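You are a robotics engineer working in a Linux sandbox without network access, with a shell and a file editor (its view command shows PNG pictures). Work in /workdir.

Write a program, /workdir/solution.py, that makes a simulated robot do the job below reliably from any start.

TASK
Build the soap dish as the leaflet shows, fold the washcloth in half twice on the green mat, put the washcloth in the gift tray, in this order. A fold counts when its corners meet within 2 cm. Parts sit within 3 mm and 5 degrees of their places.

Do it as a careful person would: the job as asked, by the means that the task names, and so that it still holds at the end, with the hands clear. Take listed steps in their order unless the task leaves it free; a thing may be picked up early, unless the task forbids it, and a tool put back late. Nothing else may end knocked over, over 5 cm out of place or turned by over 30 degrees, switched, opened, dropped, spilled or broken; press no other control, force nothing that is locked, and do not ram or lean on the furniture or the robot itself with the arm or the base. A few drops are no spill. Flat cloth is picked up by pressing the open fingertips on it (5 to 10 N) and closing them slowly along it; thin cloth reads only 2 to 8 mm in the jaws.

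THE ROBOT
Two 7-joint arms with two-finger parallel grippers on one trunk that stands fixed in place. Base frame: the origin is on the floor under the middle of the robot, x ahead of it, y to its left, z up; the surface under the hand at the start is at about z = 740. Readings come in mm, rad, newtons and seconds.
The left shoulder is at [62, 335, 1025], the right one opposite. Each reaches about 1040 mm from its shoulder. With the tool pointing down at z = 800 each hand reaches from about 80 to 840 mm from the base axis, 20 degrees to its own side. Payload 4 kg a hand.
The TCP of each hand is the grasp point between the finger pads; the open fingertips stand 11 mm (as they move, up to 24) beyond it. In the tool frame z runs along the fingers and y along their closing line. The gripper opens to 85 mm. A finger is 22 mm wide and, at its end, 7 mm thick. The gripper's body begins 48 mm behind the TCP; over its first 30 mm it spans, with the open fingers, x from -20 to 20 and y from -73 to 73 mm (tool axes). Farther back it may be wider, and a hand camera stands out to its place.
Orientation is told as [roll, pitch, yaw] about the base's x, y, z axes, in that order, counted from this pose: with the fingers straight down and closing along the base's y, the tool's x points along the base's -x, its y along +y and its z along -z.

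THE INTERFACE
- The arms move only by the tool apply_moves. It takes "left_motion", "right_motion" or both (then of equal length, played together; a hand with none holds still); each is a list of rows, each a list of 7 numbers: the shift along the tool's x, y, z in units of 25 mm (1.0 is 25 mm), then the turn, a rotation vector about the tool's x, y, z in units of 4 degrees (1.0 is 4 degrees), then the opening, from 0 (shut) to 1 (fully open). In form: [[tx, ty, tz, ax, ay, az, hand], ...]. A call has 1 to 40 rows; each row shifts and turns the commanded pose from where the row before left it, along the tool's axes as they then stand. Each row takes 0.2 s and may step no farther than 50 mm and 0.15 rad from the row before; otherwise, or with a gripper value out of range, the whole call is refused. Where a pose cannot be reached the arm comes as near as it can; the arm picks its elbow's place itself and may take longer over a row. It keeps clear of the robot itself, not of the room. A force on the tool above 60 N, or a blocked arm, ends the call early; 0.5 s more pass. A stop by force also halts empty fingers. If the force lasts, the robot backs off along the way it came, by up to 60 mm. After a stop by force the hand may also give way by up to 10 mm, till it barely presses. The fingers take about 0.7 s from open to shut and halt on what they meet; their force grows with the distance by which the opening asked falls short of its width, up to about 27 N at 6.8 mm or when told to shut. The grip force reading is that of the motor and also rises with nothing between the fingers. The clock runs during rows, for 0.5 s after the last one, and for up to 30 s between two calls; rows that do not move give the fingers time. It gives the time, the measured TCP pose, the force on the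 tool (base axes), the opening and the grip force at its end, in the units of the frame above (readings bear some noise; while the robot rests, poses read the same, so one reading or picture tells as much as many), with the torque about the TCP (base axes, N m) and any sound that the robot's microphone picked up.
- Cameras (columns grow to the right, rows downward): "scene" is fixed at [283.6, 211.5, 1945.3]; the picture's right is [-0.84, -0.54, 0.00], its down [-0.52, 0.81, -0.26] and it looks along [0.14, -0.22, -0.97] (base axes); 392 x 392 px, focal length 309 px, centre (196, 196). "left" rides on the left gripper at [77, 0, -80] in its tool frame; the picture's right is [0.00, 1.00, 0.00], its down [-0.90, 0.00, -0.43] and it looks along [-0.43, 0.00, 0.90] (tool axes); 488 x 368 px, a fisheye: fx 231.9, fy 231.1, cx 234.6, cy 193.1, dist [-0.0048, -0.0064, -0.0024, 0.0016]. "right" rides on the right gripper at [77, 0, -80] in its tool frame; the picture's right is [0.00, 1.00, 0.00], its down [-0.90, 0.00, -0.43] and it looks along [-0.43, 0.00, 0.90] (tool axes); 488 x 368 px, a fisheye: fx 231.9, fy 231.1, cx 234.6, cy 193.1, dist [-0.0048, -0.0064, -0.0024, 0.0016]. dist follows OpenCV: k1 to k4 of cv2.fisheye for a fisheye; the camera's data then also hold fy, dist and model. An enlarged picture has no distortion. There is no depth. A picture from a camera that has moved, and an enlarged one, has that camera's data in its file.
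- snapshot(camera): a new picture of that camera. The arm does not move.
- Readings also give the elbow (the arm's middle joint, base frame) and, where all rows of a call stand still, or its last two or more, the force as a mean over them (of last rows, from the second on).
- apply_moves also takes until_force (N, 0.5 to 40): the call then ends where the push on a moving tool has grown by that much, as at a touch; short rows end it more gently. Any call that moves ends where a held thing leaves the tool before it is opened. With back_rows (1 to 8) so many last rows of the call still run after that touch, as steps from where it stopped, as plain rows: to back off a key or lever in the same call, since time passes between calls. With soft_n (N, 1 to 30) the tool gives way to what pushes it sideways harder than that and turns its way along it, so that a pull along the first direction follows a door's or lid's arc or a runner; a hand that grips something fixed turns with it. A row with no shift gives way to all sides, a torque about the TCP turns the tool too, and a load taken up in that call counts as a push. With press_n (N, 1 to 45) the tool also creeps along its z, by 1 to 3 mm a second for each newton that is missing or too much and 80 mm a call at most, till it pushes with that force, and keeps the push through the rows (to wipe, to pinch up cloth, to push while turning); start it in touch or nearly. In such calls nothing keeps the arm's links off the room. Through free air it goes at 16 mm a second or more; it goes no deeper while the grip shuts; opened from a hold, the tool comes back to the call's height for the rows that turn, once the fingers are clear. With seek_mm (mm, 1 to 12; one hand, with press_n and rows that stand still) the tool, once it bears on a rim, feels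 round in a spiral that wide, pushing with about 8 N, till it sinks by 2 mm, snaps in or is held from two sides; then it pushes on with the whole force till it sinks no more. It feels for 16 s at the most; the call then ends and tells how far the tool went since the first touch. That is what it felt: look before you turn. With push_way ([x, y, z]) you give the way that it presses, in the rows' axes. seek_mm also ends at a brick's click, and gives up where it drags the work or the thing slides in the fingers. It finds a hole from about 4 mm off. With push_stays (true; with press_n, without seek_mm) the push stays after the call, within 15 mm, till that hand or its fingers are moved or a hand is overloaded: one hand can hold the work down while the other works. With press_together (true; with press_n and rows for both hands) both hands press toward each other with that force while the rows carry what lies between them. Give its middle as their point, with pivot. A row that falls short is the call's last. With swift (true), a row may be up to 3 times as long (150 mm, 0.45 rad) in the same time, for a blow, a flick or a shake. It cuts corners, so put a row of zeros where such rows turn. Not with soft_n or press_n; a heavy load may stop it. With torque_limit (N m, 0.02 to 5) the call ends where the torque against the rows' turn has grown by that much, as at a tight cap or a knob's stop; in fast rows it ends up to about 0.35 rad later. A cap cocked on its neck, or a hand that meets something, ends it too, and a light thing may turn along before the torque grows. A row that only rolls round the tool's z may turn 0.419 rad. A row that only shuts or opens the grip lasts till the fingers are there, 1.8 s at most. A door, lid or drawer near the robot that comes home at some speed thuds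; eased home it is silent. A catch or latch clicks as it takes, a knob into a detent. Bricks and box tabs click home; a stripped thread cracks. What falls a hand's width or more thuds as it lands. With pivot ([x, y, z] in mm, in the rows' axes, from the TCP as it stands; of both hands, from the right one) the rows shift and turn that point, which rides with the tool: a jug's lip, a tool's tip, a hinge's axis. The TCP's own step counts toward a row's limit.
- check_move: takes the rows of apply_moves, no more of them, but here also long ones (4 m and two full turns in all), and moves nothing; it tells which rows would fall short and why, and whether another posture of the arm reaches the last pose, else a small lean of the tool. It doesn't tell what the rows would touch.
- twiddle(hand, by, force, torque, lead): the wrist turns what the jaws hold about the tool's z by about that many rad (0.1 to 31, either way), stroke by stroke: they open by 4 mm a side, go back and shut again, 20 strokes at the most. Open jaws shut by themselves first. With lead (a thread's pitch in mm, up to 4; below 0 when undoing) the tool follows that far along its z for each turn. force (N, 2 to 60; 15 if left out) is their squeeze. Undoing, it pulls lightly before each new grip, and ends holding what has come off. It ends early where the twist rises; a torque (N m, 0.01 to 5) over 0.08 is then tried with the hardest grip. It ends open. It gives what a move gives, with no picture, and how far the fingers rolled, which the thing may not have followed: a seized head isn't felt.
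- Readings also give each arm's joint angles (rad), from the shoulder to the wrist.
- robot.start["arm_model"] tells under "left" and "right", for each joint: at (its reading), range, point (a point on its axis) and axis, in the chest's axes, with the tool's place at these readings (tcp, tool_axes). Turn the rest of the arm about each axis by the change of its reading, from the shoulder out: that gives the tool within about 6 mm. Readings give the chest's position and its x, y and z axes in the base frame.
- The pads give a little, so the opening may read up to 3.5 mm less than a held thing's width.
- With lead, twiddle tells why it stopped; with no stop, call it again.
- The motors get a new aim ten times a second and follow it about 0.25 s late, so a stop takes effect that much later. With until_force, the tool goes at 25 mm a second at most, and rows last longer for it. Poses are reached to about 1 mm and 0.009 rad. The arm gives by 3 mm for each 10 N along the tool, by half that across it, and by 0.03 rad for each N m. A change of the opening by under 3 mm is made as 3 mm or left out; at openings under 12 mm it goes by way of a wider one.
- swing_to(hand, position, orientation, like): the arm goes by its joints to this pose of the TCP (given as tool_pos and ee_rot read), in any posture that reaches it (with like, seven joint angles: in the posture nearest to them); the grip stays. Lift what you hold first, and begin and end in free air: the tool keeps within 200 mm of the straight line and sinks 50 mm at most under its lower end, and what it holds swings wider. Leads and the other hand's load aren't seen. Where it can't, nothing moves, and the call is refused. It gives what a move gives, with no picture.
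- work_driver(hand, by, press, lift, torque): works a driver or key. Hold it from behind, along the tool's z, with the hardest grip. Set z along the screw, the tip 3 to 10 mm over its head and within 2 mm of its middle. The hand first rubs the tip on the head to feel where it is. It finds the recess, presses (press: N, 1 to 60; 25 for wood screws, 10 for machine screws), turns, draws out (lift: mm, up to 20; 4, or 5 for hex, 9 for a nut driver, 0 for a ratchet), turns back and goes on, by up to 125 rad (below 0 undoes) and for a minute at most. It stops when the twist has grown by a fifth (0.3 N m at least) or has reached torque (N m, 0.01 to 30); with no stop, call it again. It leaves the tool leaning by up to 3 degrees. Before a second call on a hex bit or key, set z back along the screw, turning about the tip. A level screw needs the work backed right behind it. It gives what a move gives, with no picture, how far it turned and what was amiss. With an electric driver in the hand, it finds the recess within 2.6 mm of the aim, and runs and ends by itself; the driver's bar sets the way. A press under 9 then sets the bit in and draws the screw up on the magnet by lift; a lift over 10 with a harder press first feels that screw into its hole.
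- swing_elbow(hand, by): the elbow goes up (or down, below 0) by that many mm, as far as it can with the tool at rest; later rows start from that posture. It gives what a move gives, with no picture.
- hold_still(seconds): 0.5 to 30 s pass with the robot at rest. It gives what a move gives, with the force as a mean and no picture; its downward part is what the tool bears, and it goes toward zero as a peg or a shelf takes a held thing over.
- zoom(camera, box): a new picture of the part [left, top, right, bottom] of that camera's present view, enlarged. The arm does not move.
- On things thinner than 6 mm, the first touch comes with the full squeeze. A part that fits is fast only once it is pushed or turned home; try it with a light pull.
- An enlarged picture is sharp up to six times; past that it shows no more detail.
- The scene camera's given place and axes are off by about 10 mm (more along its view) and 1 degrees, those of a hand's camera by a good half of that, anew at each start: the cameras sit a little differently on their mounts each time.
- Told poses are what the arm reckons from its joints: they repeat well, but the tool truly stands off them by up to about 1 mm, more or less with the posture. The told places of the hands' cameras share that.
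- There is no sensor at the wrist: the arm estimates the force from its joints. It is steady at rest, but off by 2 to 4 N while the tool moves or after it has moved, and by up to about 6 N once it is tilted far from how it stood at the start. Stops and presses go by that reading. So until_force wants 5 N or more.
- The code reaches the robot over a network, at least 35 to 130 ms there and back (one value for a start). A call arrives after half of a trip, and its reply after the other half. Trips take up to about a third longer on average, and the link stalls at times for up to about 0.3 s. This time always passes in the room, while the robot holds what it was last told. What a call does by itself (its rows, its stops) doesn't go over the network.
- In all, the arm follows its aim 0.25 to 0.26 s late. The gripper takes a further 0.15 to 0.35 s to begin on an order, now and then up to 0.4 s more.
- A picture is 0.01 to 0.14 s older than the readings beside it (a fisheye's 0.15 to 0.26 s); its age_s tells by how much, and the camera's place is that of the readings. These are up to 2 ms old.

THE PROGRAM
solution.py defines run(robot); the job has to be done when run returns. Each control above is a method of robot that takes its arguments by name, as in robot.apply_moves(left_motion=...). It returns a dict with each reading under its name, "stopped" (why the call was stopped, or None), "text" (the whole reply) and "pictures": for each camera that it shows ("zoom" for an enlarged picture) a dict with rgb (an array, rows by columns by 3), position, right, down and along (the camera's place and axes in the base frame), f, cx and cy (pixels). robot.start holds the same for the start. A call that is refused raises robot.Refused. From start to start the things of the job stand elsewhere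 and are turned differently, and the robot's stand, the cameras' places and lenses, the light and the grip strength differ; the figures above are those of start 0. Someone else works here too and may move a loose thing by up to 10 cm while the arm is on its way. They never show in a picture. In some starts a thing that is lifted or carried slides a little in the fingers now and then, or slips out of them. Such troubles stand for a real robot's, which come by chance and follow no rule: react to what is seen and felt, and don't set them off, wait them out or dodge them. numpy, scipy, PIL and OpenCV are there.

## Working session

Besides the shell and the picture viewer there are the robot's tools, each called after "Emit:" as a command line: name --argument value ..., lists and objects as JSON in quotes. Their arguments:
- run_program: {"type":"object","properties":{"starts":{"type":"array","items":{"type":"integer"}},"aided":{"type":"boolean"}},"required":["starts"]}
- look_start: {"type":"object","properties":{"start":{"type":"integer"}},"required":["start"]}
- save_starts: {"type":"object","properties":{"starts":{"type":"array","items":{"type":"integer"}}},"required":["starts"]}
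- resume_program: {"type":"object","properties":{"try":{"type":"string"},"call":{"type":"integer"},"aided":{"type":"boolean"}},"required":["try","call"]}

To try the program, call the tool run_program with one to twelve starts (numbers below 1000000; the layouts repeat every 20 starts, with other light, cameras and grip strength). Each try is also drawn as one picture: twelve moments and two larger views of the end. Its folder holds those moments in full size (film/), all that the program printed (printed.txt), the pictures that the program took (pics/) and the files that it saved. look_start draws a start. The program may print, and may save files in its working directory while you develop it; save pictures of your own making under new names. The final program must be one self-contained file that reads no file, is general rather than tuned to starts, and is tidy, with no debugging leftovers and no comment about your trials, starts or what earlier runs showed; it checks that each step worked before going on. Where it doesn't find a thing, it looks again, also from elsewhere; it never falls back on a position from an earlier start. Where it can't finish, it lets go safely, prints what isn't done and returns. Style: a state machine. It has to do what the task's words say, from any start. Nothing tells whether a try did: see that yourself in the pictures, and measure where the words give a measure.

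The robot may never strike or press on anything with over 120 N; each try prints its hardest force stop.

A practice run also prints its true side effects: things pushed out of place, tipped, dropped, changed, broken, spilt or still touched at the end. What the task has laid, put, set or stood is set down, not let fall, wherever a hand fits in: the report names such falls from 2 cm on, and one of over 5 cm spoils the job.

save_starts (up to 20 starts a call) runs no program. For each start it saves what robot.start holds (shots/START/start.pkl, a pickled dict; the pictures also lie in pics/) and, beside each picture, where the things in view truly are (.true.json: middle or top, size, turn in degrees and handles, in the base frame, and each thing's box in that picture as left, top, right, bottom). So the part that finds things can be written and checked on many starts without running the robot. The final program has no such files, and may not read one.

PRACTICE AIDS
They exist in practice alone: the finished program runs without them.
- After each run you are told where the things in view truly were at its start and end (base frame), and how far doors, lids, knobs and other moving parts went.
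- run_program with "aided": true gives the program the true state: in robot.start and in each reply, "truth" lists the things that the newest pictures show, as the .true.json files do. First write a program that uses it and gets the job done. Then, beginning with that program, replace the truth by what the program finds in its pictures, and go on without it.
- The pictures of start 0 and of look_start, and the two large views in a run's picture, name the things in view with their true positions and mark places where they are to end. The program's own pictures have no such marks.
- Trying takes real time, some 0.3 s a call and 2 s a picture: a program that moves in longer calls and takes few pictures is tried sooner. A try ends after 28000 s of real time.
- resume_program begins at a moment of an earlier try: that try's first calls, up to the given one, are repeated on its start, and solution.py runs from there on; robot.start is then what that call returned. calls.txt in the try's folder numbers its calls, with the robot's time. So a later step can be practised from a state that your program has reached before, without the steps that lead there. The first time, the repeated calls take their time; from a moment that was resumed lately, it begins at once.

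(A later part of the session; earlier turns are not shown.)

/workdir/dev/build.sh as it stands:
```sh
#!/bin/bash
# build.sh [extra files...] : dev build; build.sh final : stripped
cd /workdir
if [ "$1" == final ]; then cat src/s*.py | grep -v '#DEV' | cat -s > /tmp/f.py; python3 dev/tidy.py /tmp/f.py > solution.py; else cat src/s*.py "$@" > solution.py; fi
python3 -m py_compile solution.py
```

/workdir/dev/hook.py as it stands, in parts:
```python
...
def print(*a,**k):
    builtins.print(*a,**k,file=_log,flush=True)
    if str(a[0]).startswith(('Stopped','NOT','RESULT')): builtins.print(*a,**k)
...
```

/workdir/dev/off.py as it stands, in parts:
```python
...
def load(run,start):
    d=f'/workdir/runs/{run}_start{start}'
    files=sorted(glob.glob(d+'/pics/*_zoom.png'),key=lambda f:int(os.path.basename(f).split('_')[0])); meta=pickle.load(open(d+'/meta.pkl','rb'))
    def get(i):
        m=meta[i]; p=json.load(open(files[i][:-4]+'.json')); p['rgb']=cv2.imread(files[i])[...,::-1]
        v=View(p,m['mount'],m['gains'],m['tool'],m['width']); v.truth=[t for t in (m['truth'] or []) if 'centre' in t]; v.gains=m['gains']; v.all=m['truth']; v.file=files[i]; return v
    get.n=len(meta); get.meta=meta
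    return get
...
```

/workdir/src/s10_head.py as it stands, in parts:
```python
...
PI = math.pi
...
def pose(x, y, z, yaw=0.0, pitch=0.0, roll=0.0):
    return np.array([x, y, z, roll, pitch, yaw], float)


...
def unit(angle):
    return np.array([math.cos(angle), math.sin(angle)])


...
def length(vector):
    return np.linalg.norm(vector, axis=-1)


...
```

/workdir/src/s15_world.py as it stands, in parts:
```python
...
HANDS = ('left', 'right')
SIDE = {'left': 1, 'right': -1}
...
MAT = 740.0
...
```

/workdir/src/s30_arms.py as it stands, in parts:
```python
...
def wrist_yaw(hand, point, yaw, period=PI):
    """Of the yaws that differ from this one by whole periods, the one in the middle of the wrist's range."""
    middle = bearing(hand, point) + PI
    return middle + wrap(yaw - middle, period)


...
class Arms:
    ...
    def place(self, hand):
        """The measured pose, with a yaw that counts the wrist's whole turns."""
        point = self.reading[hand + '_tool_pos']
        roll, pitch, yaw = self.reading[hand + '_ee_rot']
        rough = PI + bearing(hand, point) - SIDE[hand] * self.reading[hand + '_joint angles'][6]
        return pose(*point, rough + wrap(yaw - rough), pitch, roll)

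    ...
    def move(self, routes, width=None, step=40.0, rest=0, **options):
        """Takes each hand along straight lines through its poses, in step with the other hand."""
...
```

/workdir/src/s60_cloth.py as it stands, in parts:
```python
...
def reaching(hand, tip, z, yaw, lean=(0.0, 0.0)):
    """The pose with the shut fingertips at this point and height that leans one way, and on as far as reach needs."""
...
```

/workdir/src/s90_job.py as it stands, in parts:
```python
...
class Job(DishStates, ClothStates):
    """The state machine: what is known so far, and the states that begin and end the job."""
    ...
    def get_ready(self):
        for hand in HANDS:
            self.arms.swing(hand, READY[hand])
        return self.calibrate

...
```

View /workdir/v/a.png

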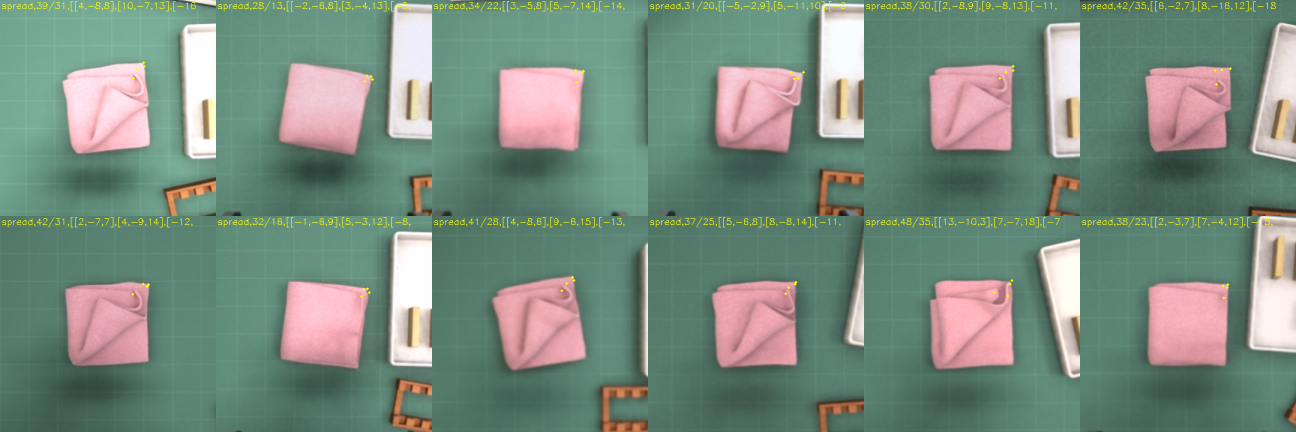

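Emit:
run_program --starts '[36,37,41,42,43,45,46]' --aided true

```text
start 36: the program ran to its end; ended at 162 s after 121 calls; force stops 0; side effects: face cloth is still touched; picture: runs/043_start36/film.png
truly, at the start (base frame, mm): soap dish frame middle [487.0, -182.0, 748.0], turned -77.0 degrees; wooden slat middle [629.0, -168.0, 754.0], turned -178.0 degrees; wooden slat middle [630.0, -206.0, 754.0], turned -178.0 degrees; wooden slat middle [632.0, -244.0, 754.0], turned -178.0 degrees; wooden slat middle [633.0, -282.0, 754.0], turned -178.0 degrees; wooden slat middle [634.0, -320.0, 754.0], turned -178.0 degrees; wooden slat middle [636.0, -358.0, 754.0], turned -178.0 degrees; violet soap bar middle [725.0, -259.0, 757.0], turned -88.0 degrees; washcloth middle [637.0, 291.0, 759.0], its own corners [[693.0, 246.0, 743.0], [592.0, 282.0, 743.0], [544.0, 391.0, 748.0], [760.0, 331.0, 745.0]], 43% lying open; green mat top [784.0, -30.0, 740.0], turned 90.0 degrees; gift tray top [678.0, -261.0, 745.0], turned -88.0 degrees; gift tray middle [678.0, -261.0, 752.0], turned -88.0 degrees
truly, at the end (base frame, mm): soap dish frame middle [487.0, -182.0, 748.0], turned -77.0 degrees; wooden slat middle [629.0, -168.0, 754.0], turned -178.0 degrees; wooden slat middle [630.0, -206.0, 754.0], turned -178.0 degrees; wooden slat middle [632.0, -244.0, 754.0], turned -178.0 degrees; wooden slat middle [633.0, -282.0, 754.0], turned -178.0 degrees; wooden slat middle [634.0, -320.0, 754.0], turned -178.0 degrees; wooden slat middle [636.0, -358.0, 754.0], turned -178.0 degrees; violet soap bar middle [725.0, -259.0, 757.0], turned -88.0 degrees; washcloth middle [596.0, -163.0, 891.0], its own corners [[594.0, -168.0, 983.0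], [594.0, -171.0, 989.0], [586.0, -174.0, 991.0], [699.0, -180.0, 783.0]], 17% lying open; green mat top [784.0, -30.0, 740.0], turned 90.0 degrees; gift tray top [678.0, -261.0, 745.0], turned -88.0 degrees; gift tray middle [678.0, -261.0, 752.0], turned -88.0 degrees; leaflet middle [940.0, -92.0, 873.0], turned -99.0 degrees
Stopped: enough

start 37: the program ran to its end; ended at 170 s after 121 calls; force stops 0; side effects: face cloth is still touched; picture: runs/043_start37/film.png
truly, at the start (base frame, mm): soap dish frame middle [482.0, -249.0, 748.0], turned -85.0 degrees; wooden slat middle [645.0, -165.0, 754.0], turned 178.0 degrees; wooden slat middle [644.0, -203.0, 754.0], turned 178.0 degrees; wooden slat middle [642.0, -241.0, 754.0], turned 178.0 degrees; wooden slat middle [640.0, -279.0, 754.0], turned 178.0 degrees; wooden slat middle [639.0, -317.0, 754.0], turned 178.0 degrees; wooden slat middle [637.0, -355.0, 754.0], turned 178.0 degrees; violet soap bar middle [734.0, -263.0, 757.0], turned -92.0 degrees; washcloth middle [647.0, 306.0, 759.0], its own corners [[665.0, 233.0, 743.0], [591.0, 329.0, 743.0], [610.0, 424.0, 744.0], [752.0, 248.0, 744.0]], 37% lying open; green mat top [784.0, -30.0, 740.0], turned 90.0 degrees; gift tray top [687.0, -262.0, 745.0], turned -92.0 degrees; gift tray middle [687.0, -262.0, 752.0], turned -92.0 degrees
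truly, at the end (base frame, mm): soap dish frame middle [482.0, -249.0, 748.0], turned -85.0 degrees; wooden slat middle [645.0, -165.0, 754.0], turned 178.0 degrees; wooden slat middle [644.0, -203.0, 754.0], turned 178.0 degrees; wooden slat middle [642.0, -241.0, 754.0], turned 178.0 degrees; wooden slat middle [640.0, -279.0, 754.0], turned 178.0 degrees; wooden slat middle [639.0, -317.0, 754.0], turned 178.0 degrees; wooden slat middle [637.0, -355.0, 754.0], turned 178.0 degrees; violet soap bar middle [734.0, -263.0, 757.0], turned -92.0 degrees; washcloth middle [605.0, -161.0, 890.0], its own corners [[602.0, -167.0, 980.0], [606.0, -166.0, 989.0], [605.0, -165.0, 995.0], [713.0, -170.0, 777.0]], 16% lying open; green mat top [784.0, -30.0, 740.0], turned 90.0 degrees; gift tray top [687.0, -262.0, 745.0], turned -92.0 degrees; gift tray middle [687.0, -262.0, 752.0], turned -92.0 degrees
Stopped: enough

start 41: the program ran to its end; ended at 163 s after 121 calls; force stops 0; side effects: face cloth is still touched; picture: runs/043_start41/film.png
truly, at the start (base frame, mm): soap dish frame middle [333.0, -227.0, 748.0], turned -94.0 degrees; wooden slat middle [530.0, -197.0, 754.0], turned 168.0 degrees; wooden slat middle [522.0, -235.0, 754.0], turned 168.0 degrees; wooden slat middle [515.0, -272.0, 754.0], turned 168.0 degrees; wooden slat middle [507.0, -309.0, 754.0], turned 168.0 degrees; wooden slat middle [500.0, -346.0, 754.0], turned 168.0 degrees; wooden slat middle [492.0, -384.0, 754.0], turned 168.0 degrees; violet soap bar middle [602.0, -309.0, 757.0], turned -102.0 degrees; washcloth middle [467.0, 223.0, 758.0], its own corners [[523.0, 183.0, 743.0], [420.0, 212.0, 743.0], [359.0, 307.0, 748.0], [596.0, 271.0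, 744.0]], 44% lying open; green mat top [634.0, -80.0, 740.0], turned 90.0 degrees; gift tray top [556.0, -300.0, 745.0], turned -102.0 degrees; gift tray middle [556.0, -300.0, 752.0], turned -102.0 degrees; leaflet middle [845.0, -6.0, 873.0], turned -86.0 degrees
truly, at the end (base frame, mm): soap dish frame middle [333.0, -227.0, 748.0], turned -94.0 degrees; wooden slat middle [530.0, -197.0, 754.0], turned 168.0 degrees; wooden slat middle [522.0, -235.0, 754.0], turned 168.0 degrees; wooden slat middle [515.0, -272.0, 754.0], turned 168.0 degrees; wooden slat middle [507.0, -309.0, 754.0], turned 168.0 degrees; wooden slat middle [500.0, -346.0, 754.0], turned 168.0 degrees; wooden slat middle [492.0, -384.0, 754.0], turned 168.0 degrees; violet soap bar middle [602.0, -309.0, 757.0], turned -102.0 degrees; washcloth middle [498.0, -186.0, 884.0], its own corners [[496.0, -188.0, 978.0], [494.0, -192.0, 985.0], [487.0, -194.0, 988.0], [601.0, -199.0, 772.0]], 17% lying open; green mat top [634.0, -80.0, 740.0], turned 90.0 degrees; gift tray top [556.0, -300.0, 745.0], turned -102.0 degrees; gift tray middle [556.0, -300.0, 752.0], turned -102.0 degrees; leaflet middle [845.0, -6.0, 873.0], turned -86.0 degrees
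Stopped: enough

start 42: the program ran to its end; ended at 174 s after 121 calls; force stops 0; side effects: face cloth is still touched; picture: runs/043_start42/film.png
truly, at the start (base frame, mm): soap dish frame middle [411.0, -317.0, 748.0], turned -86.0 degrees; wooden slat middle [729.0, -369.0, 754.0], turned 88.0 degrees; wooden slat middle [691.0, -368.0, 754.0], turned 88.0 degrees; wooden slat middle [653.0, -367.0, 754.0], turned 88.0 degrees; wooden slat middle [615.0, -365.0, 754.0], turned 88.0 degrees; wooden slat middle [577.0, -364.0, 754.0], turned 88.0 degrees; wooden slat middle [539.0, -363.0, 754.0], turned 88.0 degrees; violet soap bar middle [630.0, -459.0, 757.0], turned 178.0 degrees; washcloth middle [625.0, 111.0, 760.0], its own corners [[663.0, 51.0, 743.0], [581.0, 117.0, 743.0], [564.0, 231.0, 749.0], [749.0, 118.0, 745.0]], 41% lying open; green mat top [734.0, -180.0, 740.0], turned 90.0 degrees; gift tray top [632.0, -412.0, 745.0], turned 178.0 degrees; gift tray middle [632.0, -412.0, 752.0], turned 178.0 degrees
truly, at the end (base frame, mm): soap dish frame middle [411.0, -317.0, 748.0], turned -86.0 degrees; wooden slat middle [729.0, -369.0, 754.0], turned 88.0 degrees; wooden slat middle [691.0, -368.0, 754.0], turned 88.0 degrees; wooden slat middle [653.0, -367.0, 754.0], turned 88.0 degrees; wooden slat middle [615.0, -365.0, 754.0], turned 88.0 degrees; wooden slat middle [577.0, -364.0, 754.0], turned 88.0 degrees; wooden slat middle [539.0, -363.0, 754.0], turned 88.0 degrees; violet soap bar middle [630.0, -459.0, 757.0], turned 178.0 degrees; washcloth middle [543.0, -326.0, 892.0], its own corners [[541.0, -328.0, 982.0], [542.0, -329.0, 986.0], [538.0, -332.0, 995.0], [639.0, -368.0, 784.0]], 19%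 lying open; green mat top [734.0, -180.0, 740.0], turned 90.0 degrees; gift tray top [632.0, -412.0, 745.0], turned 178.0 degrees; gift tray middle [632.0, -412.0, 752.0], turned 178.0 degrees
Stopped: enough

start 43: the program ran to its end; ended at 176 s after 121 calls; force stops 0; side effects: face cloth is still touched; picture: runs/043_start43/film.png
truly, at the start (base frame, mm): soap dish frame middle [434.0, -207.0, 748.0], turned -100.0 degrees; wooden slat middle [574.0, -157.0, 754.0], turned 178.0 degrees; wooden slat middle [573.0, -195.0, 754.0], turned 178.0 degrees; wooden slat middle [572.0, -233.0, 754.0], turned 178.0 degrees; wooden slat middle [571.0, -271.0, 754.0], turned 178.0 degrees; wooden slat middle [570.0, -309.0, 754.0], turned 178.0 degrees; wooden slat middle [568.0, -347.0, 754.0], turned 178.0 degrees; violet soap bar middle [664.0, -255.0, 757.0], turned -92.0 degrees; washcloth middle [597.0, 313.0, 760.0], its own corners [[641.0, 257.0, 743.0], [552.0, 314.0, 743.0], [521.0, 425.0, 749.0], [723.0, 325.0, 745.0]], 41% lying open; green mat top [734.0, -30.0, 740.0], turned 90.0 degrees; gift tray top [617.0, -254.0, 745.0], turned -92.0 degrees; gift tray middle [617.0, -254.0, 752.0], turned -92.0 degrees; wing nut middle [661.0, -600.0, 758.0], turned 180.0 degrees
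truly, at the end (base frame, mm): soap dish frame middle [434.0, -207.0, 748.0], turned -100.0 degrees; wooden slat middle [574.0, -157.0, 754.0], turned 178.0 degrees; wooden slat middle [573.0, -195.0, 754.0], turned 178.0 degrees; wooden slat middle [572.0, -233.0, 754.0], turned 178.0 degrees; wooden slat middle [571.0, -271.0, 754.0], turned 178.0 degrees; wooden slat middle [570.0, -309.0, 754.0], turned 178.0 degrees; wooden slat middle [568.0, -347.0, 754.0], turned 178.0 degrees; violet soap bar middle [664.0, -255.0, 757.0], turned -92.0 degrees; washcloth middle [533.0, -156.0, 905.0], its own corners [[538.0, -166.0, 978.0], [544.0, -161.0, 979.0], [542.0, -162.0, 991.0], [542.0, -159.0, 966.0]], 15% lying open; green mat top [734.0, -30.0, 740.0], turned 90.0 degrees; gift tray top [617.0, -254.0, 745.0], turned -92.0 degrees; gift tray middle [617.0, -254.0, 752.0], turned -92.0 degrees; leaflet middle [903.0, 23.0, 873.0], turned -82.0 degrees
Stopped: enough

start 45: the program ran to its end; ended at 172 s after 121 calls; force stops 0; side effects: face cloth is still touched; picture: runs/043_start45/film.png
truly, at the start (base frame, mm): soap dish frame middle [434.0, -139.0, 748.0], turned -86.0 degrees; wooden slat middle [681.0, -355.0, 754.0], turned -11.0 degrees; wooden slat middle [688.0, -318.0, 754.0], turned -11.0 degrees; wooden slat middle [695.0, -281.0, 754.0], turned -11.0 degrees; wooden slat middle [702.0, -243.0, 754.0], turned -11.0 degrees; wooden slat middle [709.0, -206.0, 754.0], turned -11.0 degrees; wooden slat middle [717.0, -169.0, 754.0], turned -11.0 degrees; violet soap bar middle [608.0, -245.0, 757.0], turned 79.0 degrees; washcloth middle [510.0, 292.0, 759.0], its own corners [[559.0, 238.0, 743.0], [463.0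, 286.0, 743.0], [424.0, 389.0, 750.0], [633.0, 325.0, 745.0]], 43% lying open; green mat top [734.0, -30.0, 740.0], turned 90.0 degrees; gift tray top [654.0, -253.0, 745.0], turned 79.0 degrees; gift tray middle [654.0, -253.0, 752.0], turned 79.0 degrees
truly, at the end (base frame, mm): soap dish frame middle [434.0, -139.0, 748.0], turned -86.0 degrees; wooden slat middle [681.0, -355.0, 754.0], turned -11.0 degrees; wooden slat middle [688.0, -318.0, 754.0], turned -11.0 degrees; wooden slat middle [695.0, -281.0, 754.0], turned -11.0 degrees; wooden slat middle [702.0, -243.0, 754.0], turned -11.0 degrees; wooden slat middle [709.0, -206.0, 754.0], turned -11.0 degrees; wooden slat middle [717.0, -169.0, 754.0], turned -11.0 degrees; violet soap bar middle [608.0, -245.0, 757.0], turned 79.0 degrees; washcloth middle [596.0, -140.0, 892.0], its own corners [[589.0, -150.0, 982.0], [595.0, -146.0, 982.0], [595.0, -147.0, 998.0], [698.0, -186.0, 794.0]], 20% lying open; green mat top [734.0, -30.0, 740.0], turned 90.0 degrees; gift tray top [654.0, -253.0, 745.0], turned 79.0 degrees; gift tray middle [654.0, -253.0, 752.0], turned 79.0 degrees; leaflet middle [950.0, 58.0, 873.0], turned -86.0 degrees
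Stopped: enough

start 46: the program ran to its end; ended at 169 s after 129 calls; force stops 0; side effects: none; picture: runs/043_start46/film.png
truly, at the start (base frame, mm): soap dish frame middle [440.0, -342.0, 748.0], turned -93.0 degrees; wooden slat middle [583.0, -227.0, 754.0], turned -167.0 degrees; wooden slat middle [592.0, -264.0, 754.0], turned -167.0 degrees; wooden slat middle [600.0, -301.0, 754.0], turned -167.0 degrees; wooden slat middle [608.0, -338.0, 754.0], turned -167.0 degrees; wooden slat middle [617.0, -376.0, 754.0], turned -167.0 degrees; wooden slat middle [625.0, -413.0, 754.0], turned -167.0 degrees; violet soap bar middle [695.0, -299.0, 757.0], turned -77.0 degrees; washcloth middle [556.0, 181.0, 759.0], its own corners [[615.0, 139.0, 743.0], [512.0, 170.0, 743.0], [454.0, 273.0, 747.0], [681.0, 227.0, 745.0]], 44% lying open; green mat top [734.0, -130.0, 740.0], turned 90.0 degrees; gift tray top [649.0, -310.0, 745.0], turned -77.0 degrees; gift tray middle [649.0, -310.0, 752.0], turned -77.0 degrees
truly, at the end (base frame, mm): soap dish frame middle [440.0, -342.0, 748.0], turned -93.0 degrees; wooden slat middle [583.0, -227.0, 754.0], turned -167.0 degrees; wooden slat middle [592.0, -264.0, 754.0], turned -167.0 degrees; wooden slat middle [600.0, -301.0, 754.0], turned -167.0 degrees; wooden slat middle [608.0, -338.0, 754.0], turned -167.0 degrees; wooden slat middle [617.0, -376.0, 754.0], turned -167.0 degrees; wooden slat middle [625.0, -413.0, 754.0], turned -167.0 degrees; violet soap bar middle [695.0, -299.0, 757.0], turned -77.0 degrees; washcloth middle [599.0, -34.0, 754.0], its own corners [[663.0, -104.0, 743.0], [663.0, -105.0, 756.0], [634.0, -81.0, 775.0], [643.0, -95.0, 743.0]], 28%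 lying open; green mat top [734.0, -130.0, 740.0], turned 90.0 degrees; gift tray top [649.0, -310.0, 745.0], turned -77.0 degrees; gift tray middle [649.0, -310.0, 752.0], turned -77.0 degrees; leaflet middle [955.0, -91.0, 873.0], turned -95.0 degrees
```

```bash
cd /workdir; cat > dev/st.py <<'E'
import sys,pickle,numpy as np
f=lambda v:','.join(str(int(round(x))) for x in v)
run=sys.argv[1]; which=sys.argv[2]
for s in sys.argv[3:]:
    S=pickle.load(open(f'/workdir/runs/{run}_start{s}/stages.pkl','rb')); print('start',s)
    begins=[i for i,x in enumerate(S) if x['tag']=='begin']+[len(S)]
    for a,b in zip(begins,begins[1:]):
        x=S[a]; name=x['state'][0]+str(x['folds'])
        if name!=which: continue
        C0=x['C'][[3,0,1,2]]
        for x in S[a+1:b]:
            C=x['C'][[3,0,1,2]]; T=x['tips']
            if name=='f0': print(' ',x['tag'],'c1',f((C-C0)[0,:2]),'c4',f((C-C0)[3,:2]),'| c2-tip',f(C[1]-T['right']),'c3-tip',f(C[2]-T['left']),'| tipz',f([T['right'][2]-740,T['left'][2]-740]),'w',f([x['w']['right'],x['w']['left']]),'R',f(C[1]-C[0]),'L',f(C[2]-C[3]))
            if name=='f1': print(' ',x['tag'],'c1',f((C-C0)[0,:2]),'c2',f((C-C0)[1,:2]),'| c3-tip',f(C[2]-T['left']),'c4-tip',f(C[3]-T['left']),'| tipz',f([T['left'][2]-740]),'w',f([x['w']['left']]),'41',f(C[3]-C[0]),'34',f(C[2]-C[3]))
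            if name[0]=='p': print(' ',x['tag'],*[f(c-T['right']) for c in C],'| tipz',f([T['right'][2]-740]),'w',f([x['w']['right']]))
E
python3 dev/st.py 043 f0 36 37 41 43 46; python3 dev/fs.py 043
```

```text
start 36
  press c1 0,0 c4 -2,1 | c2-tip -1,-9,18 c3-tip -2,15,2 | tipz 3,2 w 5,4 R -232,-8,15 L -232,-18,1
  move c1 0,0 c4 -2,1 | c2-tip -1,-9,19 c3-tip -2,15,2 | tipz 22,22 w 4,4 R -232,-11,34 L -232,-17,21
  arc7 c1 0,0 c4 -2,1 | c2-tip -2,-10,18 c3-tip -2,15,1 | tipz 83,82 w 4,4 R -178,-9,94 L -177,-16,80
  arc14 c1 0,0 c4 -2,1 | c2-tip -2,-10,18 c3-tip -2,15,2 | tipz 72,71 w 4,4 R -75,-7,83 L -77,-15,70
  arc17 c1 0,0 c4 -2,1 | c2-tip -1,-9,18 c3-tip -2,15,2 | tipz 44,43 w 4,4 R -45,-7,55 L -47,-15,42
  arc21 c1 0,-2 c4 -9,3 | c2-tip -2,-10,18 c3-tip -2,15,1 | tipz 10,10 w 4,4 R -34,-3,20 L -29,-16,8
  move c1 -2,-3 c4 -7,2 | c2-tip -11,-16,-3 c3-tip -4,15,10 | tipz 12,12 w 72,72 R -6,-9,1 L 3,-13,19
start 37
  press c1 -1,0 c4 -1,1 | c2-tip -2,-16,4 c3-tip -1,16,1 | tipz 2,3 w 6,4 R -233,-7,2 L -233,-4,-1
  move c1 -1,0 c4 -1,1 | c2-tip -2,-15,3 c3-tip -1,17,1 | tipz 24,25 w 6,4 R -233,-7,23 L -233,-3,21
  arc7 c1 -1,0 c4 -3,1 | c2-tip -2,-15,4 c3-tip -2,16,1 | tipz 82,81 w 6,4 R -178,-7,82 L -177,-5,77
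  arc14 c1 -1,0 c4 -4,1 | c2-tip -2,-16,4 c3-tip -2,17,1 | tipz 71,71 w 6,4 R -76,-11,72 L -75,-11,67
  arc17 c1 -1,0 c4 -4,1 | c2-tip -2,-15,4 c3-tip -2,16,1 | tipz 43,43 w 6,4 R -47,-10,44 L -45,-12,39
  arc21 c1 0,1 c4 -16,7 | c2-tip -2,-15,4 c3-tip -2,17,1 | tipz 9,10 w 6,4 R -36,-12,8 L -23,-18,8
  move c1 2,2 c4 -15,7 | c2-tip 3,-17,-5 c3-tip -9,15,14 | tipz 12,12 w 72,73 R 2,-14,2 L 4,-19,23
start 41
  press c1 -4,-3 c4 -2,1 | c2-tip -2,-11,16 c3-tip -2,14,1 | tipz 3,3 w 5,4 R -230,4,16 L -230,-8,1
  move c1 -4,-3 c4 -2,1 | c2-tip -1,-12,17 c3-tip -1,14,2 | tipz 24,25 w 5,4 R -229,3,38 L -230,-8,24
  arc7 c1 -4,-3 c4 -2,1 | c2-tip -1,-12,17 c3-tip -1,14,1 | tipz 83,81 w 5,4 R -173,2,97 L -176,-9,79
  arc14 c1 -4,-3 c4 -2,1 | c2-tip -2,-11,17 c3-tip -2,14,1 | tipz 72,71 w 5,4 R -69,0,86 L -76,-13,69
  arc17 c1 -4,-3 c4 -2,1 | c2-tip -1,-11,17 c3-tip -2,14,1 | tipz 44,43 w 5,4 R -40,-2,58 L -48,-15,41
  arc21 c1 -3,-3 c4 -13,2 | c2-tip -1,-12,17 c3-tip -2,14,0 | tipz 10,10 w 5,4 R -28,-1,24 L -25,-16,7
  move c1 -4,-2 c4 -12,2 | c2-tip -4,-17,-3 c3-tip -8,15,10 | tipz 12,13 w 72,72 R 5,-8,6 L 4,-15,20
start 43
  press c1 -2,-1 c4 0,0 | c2-tip -2,-11,19 c3-tip -2,14,1 | tipz 5,3 w 4,4 R -233,-13,21 L -226,-16,1
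  move c1 -2,-2 c4 0,0 | c2-tip -1,-11,20 c3-tip -3,14,2 | tipz 26,24 w 4,4 R -233,-12,43 L -227,-15,23
  arc7 c1 -2,-2 c4 0,0 | c2-tip -2,-11,20 c3-tip -2,14,1 | tipz 82,79 w 4,4 R -178,-10,99 L -174,-15,77
  arc14 c1 -2,-2 c4 0,0 | c2-tip -1,-12,20 c3-tip -2,14,2 | tipz 73,69 w 4,4 R -74,-7,90 L -75,-15,68
  arc17 c1 -2,-2 c4 0,0 | c2-tip -1,-12,19 c3-tip -3,14,2 | tipz 45,42 w 4,4 R -44,-7,61 L -49,-16,41
  arc21 c1 -1,-1 c4 -2,2 | c2-tip -1,-12,19 c3-tip -2,14,2 | tipz 10,10 w 4,4 R -33,-7,25 L -35,-18,9
  move c1 1,-2 c4 -1,4 | c2-tip -6,-15,-5 c3-tip -7,15,10 | tipz 13,12 w 73,72 R -4,-7,4 L -5,-16,19
start 46
  press c1 0,0 c4 -1,0 | c2-tip -2,-20,21 c3-tip -1,13,1 | tipz 2,3 w 6,4 R -233,-3,20 L -233,-4,1
  move c1 0,0 c4 -1,1 | c2-tip -2,-21,19 c3-tip -1,13,1 | tipz 24,25 w 6,4 R -232,-5,40 L -233,-5,23
  arc7 c1 0,0 c4 -4,1 | c2-tip -2,-21,19 c3-tip -1,13,0 | tipz 83,82 w 6,4 R -177,-8,99 L -177,-7,79
  arc14 c1 0,0 c4 -5,2 | c2-tip -2,-22,19 c3-tip -1,13,1 | tipz 73,70 w 6,4 R -74,-13,89 L -73,-13,68
  arc17 c1 0,0 c4 -5,2 | c2-tip -2,-21,19 c3-tip -1,13,1 | tipz 43,44 w 6,4 R -44,-14,59 L -44,-14,42
  arc21 c1 2,4 c4 -2,1 | c2-tip -2,-21,18 c3-tip -1,13,1 | tipz 11,10 w 6,4 R -34,-19,26 L -36,-14,8
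  move c1 6,6 c4 2,2 | c2-tip -30,-7,28 c3-tip -34,12,3 | tipz 11,12 w 72,73 R -31,-6,36 L -37,-15,12
36: F1 w4.4/4.4 R -5,-9,0 L 5,-13,17 slid -1,-3 -8,2 | w6.3 21 -5,-10 41 -23,-6,25 34 21,-13 tot 23 S25
37: F1 w4.4/6.0 R 2,-14,1 L 9,-18,17 slid 2,2 -15,8 X | w6.0 21 2,-14 41 -7,5,33 34 11,-19 tot 33 S22
41: F1 w4.5/4.8 R 6,-8,4 L 6,-15,18 slid -4,-2 -12,2 | w7.3 21 7,-9 41 -11,-7,27 34 21,-11 tot 20 S24
42: F1 w4.8/3.1 R -1,-8,5 L 5,-16,18 slid 0,1 -11,5 | w7.1 21 -1,-7 41 -19,3,32 34 22,-16 tot 23 S27
43: F1 w4.3/4.1 R -4,-8,3 L -5,-15,20 slid 1,-2 -1,4 | w7.3 21 -3,-7 41 -10,5,28 34 12,-9 tot 16 S15
45: F1 w4.4/2.7 R -2,-7,5 L -4,-14,18 slid -1,2 0,3 | w7.1 21 -2,-6 41 -5,7,30 34 8,-11 tot 17 S14
46: F1 w4.5/5.6 R 19,-8,0 L 27,-17,7 slid 7,5 2,2 X | w6.4 21 19,-9 41 -6,19,32 34 24,-26 tot 35 S38 | w6.4 21 20,-9 41 -9,14,32 34 29,-24 tot 33 S38 X
```

```bash
cd /workdir; python3 - <<'E'
import cv2,numpy as np
a=[cv2.imread(f'runs/043_start{s}/snap.png') for s in (36,43,46)]
print([x.shape for x in a]); n=min(x.shape[1] for x in a)
im=np.vstack([x[:,:n] for x in a]); cv2.imwrite('v/a.png',cv2.resize(im,None,fx=0.75,fy=0.75,interpolation=cv2.INTER_AREA))
E
```

```text
[(400, 1600, 3), (400, 1600, 3), (400, 1800, 3)]
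```

View /workdir/v/a.png

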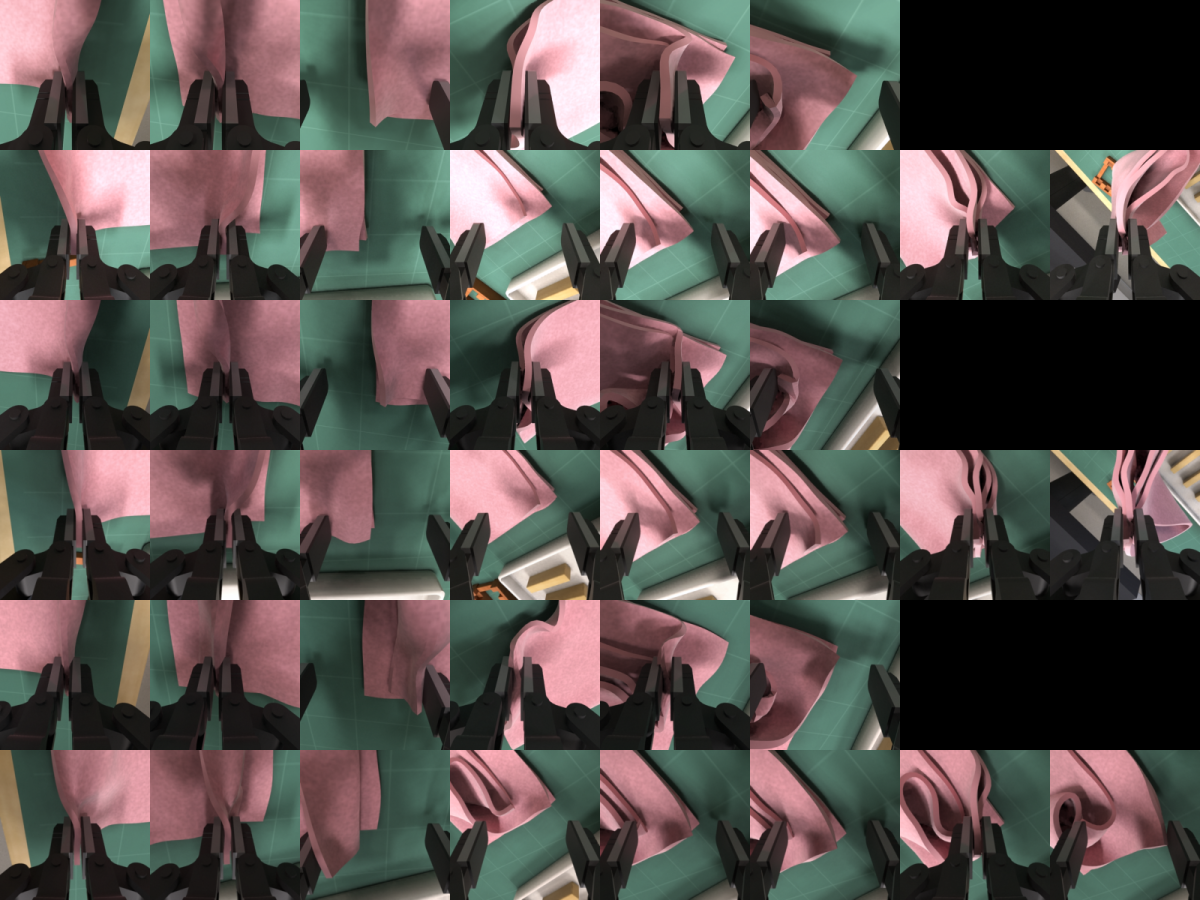

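```bash
cd /workdir; python3 dev/st.py 043 f1 37 43 46; python3 - <<'E'
import pickle
for s in (36,43,45,46):
    S=pickle.load(open(f'/workdir/runs/043_start{s}/stages.pkl','rb'))
    print(s,[(x['tag'],x['F']['right'][2],x['F']['left'][2]) for x in S[5:8]])
E
cat > dev/t5.py <<'E'
START=int(os.getcwd().split('start')[-1])
def run(robot):
    j=Job(robot); j.get_ready(); a=j.arms
    far,near=(('left','right'),('right','left'))[START%2]
    for work in ((483,30),(580,110)):
      for splay in (0.3,0.2,0.12):
        W=np.array(work,float); way=-PI/2; R={}
        for hand,side in ((far,1),(near,-1)):
            x=W[0]+66+side*48; yaw=wrist_yaw(hand,[x,W[1]],way+PI/2+PI*(side>0),2*PI)
            R[hand]=[reaching(hand,[x,W[1]+y],MAT+z,yaw,0.2*unit(way)-side*splay*unit(0)) for y,z in ((100,200),(100,80),(0,140),(-120,80),(-120,200))]
        if splay==0.3:
            a.move({h:[pose(430,230*SIDE[h],1000,R[h][0][5])] for h in HANDS},width=50)
        out=[]
        for i in range(5):
            a.move({h:[R[h][i]] for h in HANDS},width=50)
            out.append([round(length((a.place(h)-R[h][i])[:3])) for h in HANDS]+[round(max(length((a.place(h)-R[h][i])[3:]) for h in HANDS),2)])
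        builtins.print(far,work,splay,str(out).replace('np.float64',''),[round(a.reading[h+'_joint angles'][6],1) for h in HANDS])
E
bash dev/build.sh dev/hook.py dev/t5.py
```

```text
start 37
  press c1 0,1 c2 0,1 | c3-tip 8,1,18 c4-tip -9,6,4 | tipz 6 w 7 41 -43,224,5 34 17,-5,14
  move c1 0,1 c2 0,1 | c3-tip 9,2,18 c4-tip -9,7,4 | tipz 26 w 6 41 -44,223,25 34 18,-5,14
  arc7 c1 -1,2 c2 -1,2 | c3-tip 9,3,18 c4-tip -10,4,4 | tipz 91 w 6 41 -41,169,90 34 19,-1,14
  arc14 c1 -1,2 c2 -2,2 | c3-tip 5,6,18 c4-tip -11,-1,4 | tipz 79 w 6 41 -34,65,78 34 16,7,14
  arc17 c1 -1,1 c2 -2,1 | c3-tip 4,8,17 c4-tip -12,-1,4 | tipz 53 w 6 41 -34,35,53 34 16,9,13
  arc21 c1 0,1 c2 -1,1 | c3-tip 3,7,18 c4-tip -12,-2,4 | tipz 20 w 6 41 -34,23,19 34 15,9,14
  move c1 0,3 c2 0,4 | c3-tip 9,-2,6 c4-tip -7,27,15 | tipz 23 w 72 41 -14,20,33 34 16,-29,-9
start 43
  press c1 0,0 c2 0,0 | c3-tip 11,1,31 c4-tip 6,0,-1 | tipz 5 w 8 41 -34,220,1 34 5,1,32
  move c1 0,0 c2 0,0 | c3-tip 11,2,31 c4-tip 6,0,-1 | tipz 25 w 8 41 -36,218,21 34 5,2,32
  arc7 c1 -2,-2 c2 -3,-1 | c3-tip 11,3,31 c4-tip 5,0,-1 | tipz 88 w 8 41 -30,173,84 34 6,3,32
  arc14 c1 -2,-2 c2 -3,-1 | c3-tip 9,8,31 c4-tip 4,3,-1 | tipz 77 w 7 41 -25,77,73 34 5,5,32
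  arc17 c1 -3,-3 c2 -3,-2 | c3-tip 8,9,31 c4-tip 3,4,-1 | tipz 51 w 7 41 -24,53,47 34 5,5,32
  arc21 c1 -1,-1 c2 -1,0 | c3-tip 7,9,31 c4-tip 2,3,0 | tipz 19 w 7 41 -25,39,16 34 5,6,31
  move c1 -1,-2 c2 0,-1 | c3-tip 15,-8,-7 c4-tip -11,31,-6 | tipz 25 w 72 41 -24,36,16 34 26,-39,-1
start 46
  press c1 0,0 c2 0,0 | c3-tip 12,0,15 c4-tip -8,20,0 | tipz 5 w 7 41 -19,227,2 34 20,-20,15
  move c1 0,0 c2 0,0 | c3-tip 12,0,15 c4-tip -10,20,0 | tipz 25 w 7 41 -22,226,22 34 22,-20,15
  arc6 c1 -1,0 c2 0,-1 | c3-tip 13,3,15 c4-tip -11,18,0 | tipz 83 w 6 41 -20,180,80 34 24,-15,15
  arc13 c1 -1,0 c2 0,-1 | c3-tip 12,8,15 c4-tip -17,13,2 | tipz 72 w 6 41 -28,86,71 34 29,-5,13
  arc16 c1 -1,0 c2 0,-1 | c3-tip 10,10,14 c4-tip -18,11,2 | tipz 49 w 6 41 -29,59,48 34 28,-1,12
  arc20 c1 -1,0 c2 0,-1 | c3-tip 10,11,15 c4-tip -17,10,5 | tipz 19 w 6 41 -28,47,21 34 27,1,10
  move c1 -1,2 c2 0,2 | c3-tip 16,-11,-3 c4-tip -32,38,1 | tipz 24 w 73 41 -29,43,22 34 48,-49,-4
36 [('arc17', -0.9, 0.1), ('arc21', 1.1, 0.3), ('move', -1.1, 0.0)]
43 [('arc17', 0.8, -0.2), ('arc21', 3.1, 1.3), ('move', 1.4, 0.4)]
45 [('arc17', -1.4, -0.8), ('arc21', 2.3, 1.4), ('move', 0.1, -0.6)]
46 [('arc17', 0.3, 0.7), ('arc21', 2.4, 4.3), ('move', 1.4, 2.9)]
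```

Emit:
run_program --starts '[2,3]' --aided true

```text
start 2: the program ran to its end; ended at 87 s after 37 calls; force stops 0; side effects: none; picture: runs/044_start2/film.png
truly, at the start (base frame, mm): soap dish frame middle [411.0, -317.0, 748.0], turned -86.0 degrees; wooden slat middle [729.0, -369.0, 754.0], turned 88.0 degrees; wooden slat middle [691.0, -368.0, 754.0], turned 88.0 degrees; wooden slat middle [653.0, -366.0, 754.0], turned 88.0 degrees; wooden slat middle [615.0, -365.0, 754.0], turned 88.0 degrees; wooden slat middle [577.0, -364.0, 754.0], turned 88.0 degrees; wooden slat middle [539.0, -363.0, 754.0], turned 88.0 degrees; violet soap bar middle [631.0, -459.0, 757.0], turned 178.0 degrees; washcloth middle [625.0, 111.0, 760.0], its own corners [[663.0, 51.0, 743.0], [581.0, 118.0, 743.0], [564.0, 231.0, 749.0], [749.0, 118.0, 745.0]], 41% lying open; green mat top [734.0, -180.0, 740.0], turned 90.0 degrees; gift tray top [632.0, -412.0, 745.0], turned 178.0 degrees; gift tray middle [632.0, -412.0, 752.0], turned 178.0 degrees; wing nut middle [661.0, -750.0, 758.0], turned -180.0 degrees
truly, at the end (base frame, mm): soap dish frame middle [411.0, -317.0, 748.0], turned -86.0 degrees; wooden slat middle [729.0, -369.0, 754.0], turned 88.0 degrees; wooden slat middle [691.0, -368.0, 754.0], turned 88.0 degrees; wooden slat middle [653.0, -366.0, 754.0], turned 88.0 degrees; wooden slat middle [615.0, -365.0, 754.0], turned 88.0 degrees; wooden slat middle [577.0, -364.0, 754.0], turned 88.0 degrees; wooden slat middle [539.0, -363.0, 754.0], turned 88.0 degrees; violet soap bar middle [631.0, -459.0, 757.0], turned 178.0 degrees; washcloth middle [625.0, 111.0, 760.0], its own corners [[663.0, 51.0, 743.0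], [581.0, 118.0, 743.0], [564.0, 231.0, 749.0], [749.0, 118.0, 745.0]], 41% lying open; green mat top [734.0, -180.0, 740.0], turned 90.0 degrees; gift tray top [632.0, -412.0, 745.0], turned 178.0 degrees; leaflet middle [928.0, -89.0, 873.0], turned -81.0 degrees
left (483, 30) 0.3 [[1, 2, (0.01)], [1, 0, (0.0)], [1, 1, (0.01)], [1, 1, (0.01)], [2, 1, (0.01)]] [-0.6, 1.9]
left (483, 30) 0.2 [[2, 2, (0.0)], [2, 2, (0.01)], [0, 1, (0.0)], [1, 1, (0.01)], [1, 2, (0.01)]] [-0.7, 2.0]
left (483, 30) 0.12 [[1, 1, (0.01)], [1, 0, (0.01)], [2, 1, (0.01)], [1, 2, (0.01)], [1, 1, (0.01)]] [-0.7, 2.1]
left (580, 110) 0.3 [[1, 2, (0.01)], [1, 2, (0.01)], [0, 1, (0.01)], [1, 0, (0.01)], [1, 1, (0.01)]] [-0.5, 2.1]
left (580, 110) 0.2 [[1, 1, (0.01)], [2, 1, (0.01)], [1, 1, (0.0)], [1, 3, (0.0)], [1, 2, (0.01)]] [-0.5, 2.1]
left (580, 110) 0.12 [[1, 2, (0.0)], [1, 1, (0.01)], [1, 1, (0.01)], [1, 1, (0.01)], [3, 3, (0.01)]] [-0.5, 2.2]

start 3: the program ran to its end; ended at 86 s after 37 calls; force stops 0; side effects: none; picture: runs/044_start3/film.png
truly, at the start (base frame, mm): soap dish frame middle [434.0, -207.0, 748.0], turned -100.0 degrees; wooden slat middle [574.0, -157.0, 754.0], turned 178.0 degrees; wooden slat middle [573.0, -195.0, 754.0], turned 178.0 degrees; wooden slat middle [572.0, -233.0, 754.0], turned 178.0 degrees; wooden slat middle [571.0, -271.0, 754.0], turned 178.0 degrees; wooden slat middle [570.0, -309.0, 754.0], turned 178.0 degrees; wooden slat middle [569.0, -347.0, 754.0], turned 178.0 degrees; violet soap bar middle [664.0, -255.0, 757.0], turned -92.0 degrees; washcloth middle [597.0, 313.0, 760.0], its own corners [[641.0, 257.0, 743.0], [552.0, 315.0, 743.0], [521.0, 425.0, 749.0], [722.0, 326.0, 745.0]], 41% lying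 open; green mat top [734.0, -30.0, 740.0], turned 90.0 degrees; gift tray top [617.0, -253.0, 745.0], turned -92.0 degrees; gift tray middle [617.0, -253.0, 752.0], turned -92.0 degrees; leaflet middle [903.0, 24.0, 873.0], turned -82.0 degrees
truly, at the end (base frame, mm): soap dish frame middle [434.0, -207.0, 748.0], turned -100.0 degrees; wooden slat middle [574.0, -157.0, 754.0], turned 178.0 degrees; wooden slat middle [573.0, -195.0, 754.0], turned 178.0 degrees; wooden slat middle [572.0, -233.0, 754.0], turned 178.0 degrees; wooden slat middle [571.0, -271.0, 754.0], turned 178.0 degrees; wooden slat middle [570.0, -309.0, 754.0], turned 178.0 degrees; wooden slat middle [569.0, -347.0, 754.0], turned 178.0 degrees; violet soap bar middle [664.0, -255.0, 757.0], turned -92.0 degrees; washcloth middle [597.0, 313.0, 760.0], its own corners [[641.0, 257.0, 743.0], [552.0, 315.0, 743.0], [521.0, 425.0, 749.0], [722.0, 326.0, 745.0]], 41% lying open; green mat top [734.0, -30.0, 740.0], turned 90.0 degrees; gift tray top [617.0, -253.0, 745.0], turned -92.0 degrees; leaflet middle [903.0, 24.0, 873.0], turned -82.0 degrees; gift tray middle [617.0, -253.0, 752.0], turned -92.0 degrees
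right (483, 30) 0.3 [[1, 0, (0.01)], [1, 1, (0.01)], [1, 1, (0.01)], [1, 1, (0.0)], [2, 2, (0.01)]] [2.1, -0.5]
right (483, 30) 0.2 [[1, 1, (0.01)], [0, 0, (0.0)], [1, 1, (0.01)], [2, 1, (0.01)], [1, 1, (0.0)]] [2.3, -0.5]
right (483, 30) 0.12 [[8, 3, (0.03)], [3, 3, (0.01)], [8, 3, (0.03)], [2, 4, (0.02)], [1, 1, (0.0)]] [2.0, -0.5]
right (580, 110) 0.3 [[12, 75, (0.03)], [62, 110, (0.02)], [1, 1, (0.0)], [1, 3, (0.0)], [0, 1, (0.0)]] [2.1, -0.5]
right (580, 110) 0.2 [[73, 85, (0.07)], [1, 2, (0.01)], [1, 2, (0.01)], [6, 6, (0.03)], [6, 6, (0.03)]] [2.2, -0.5]
right (580, 110) 0.12 [[86, 88, (0.14)], [4, 3, (0.01)], [5, 4, (0.03)], [112, 100, (0.21)], [87, 61, (0.05)]] [2.1, -0.6]
```

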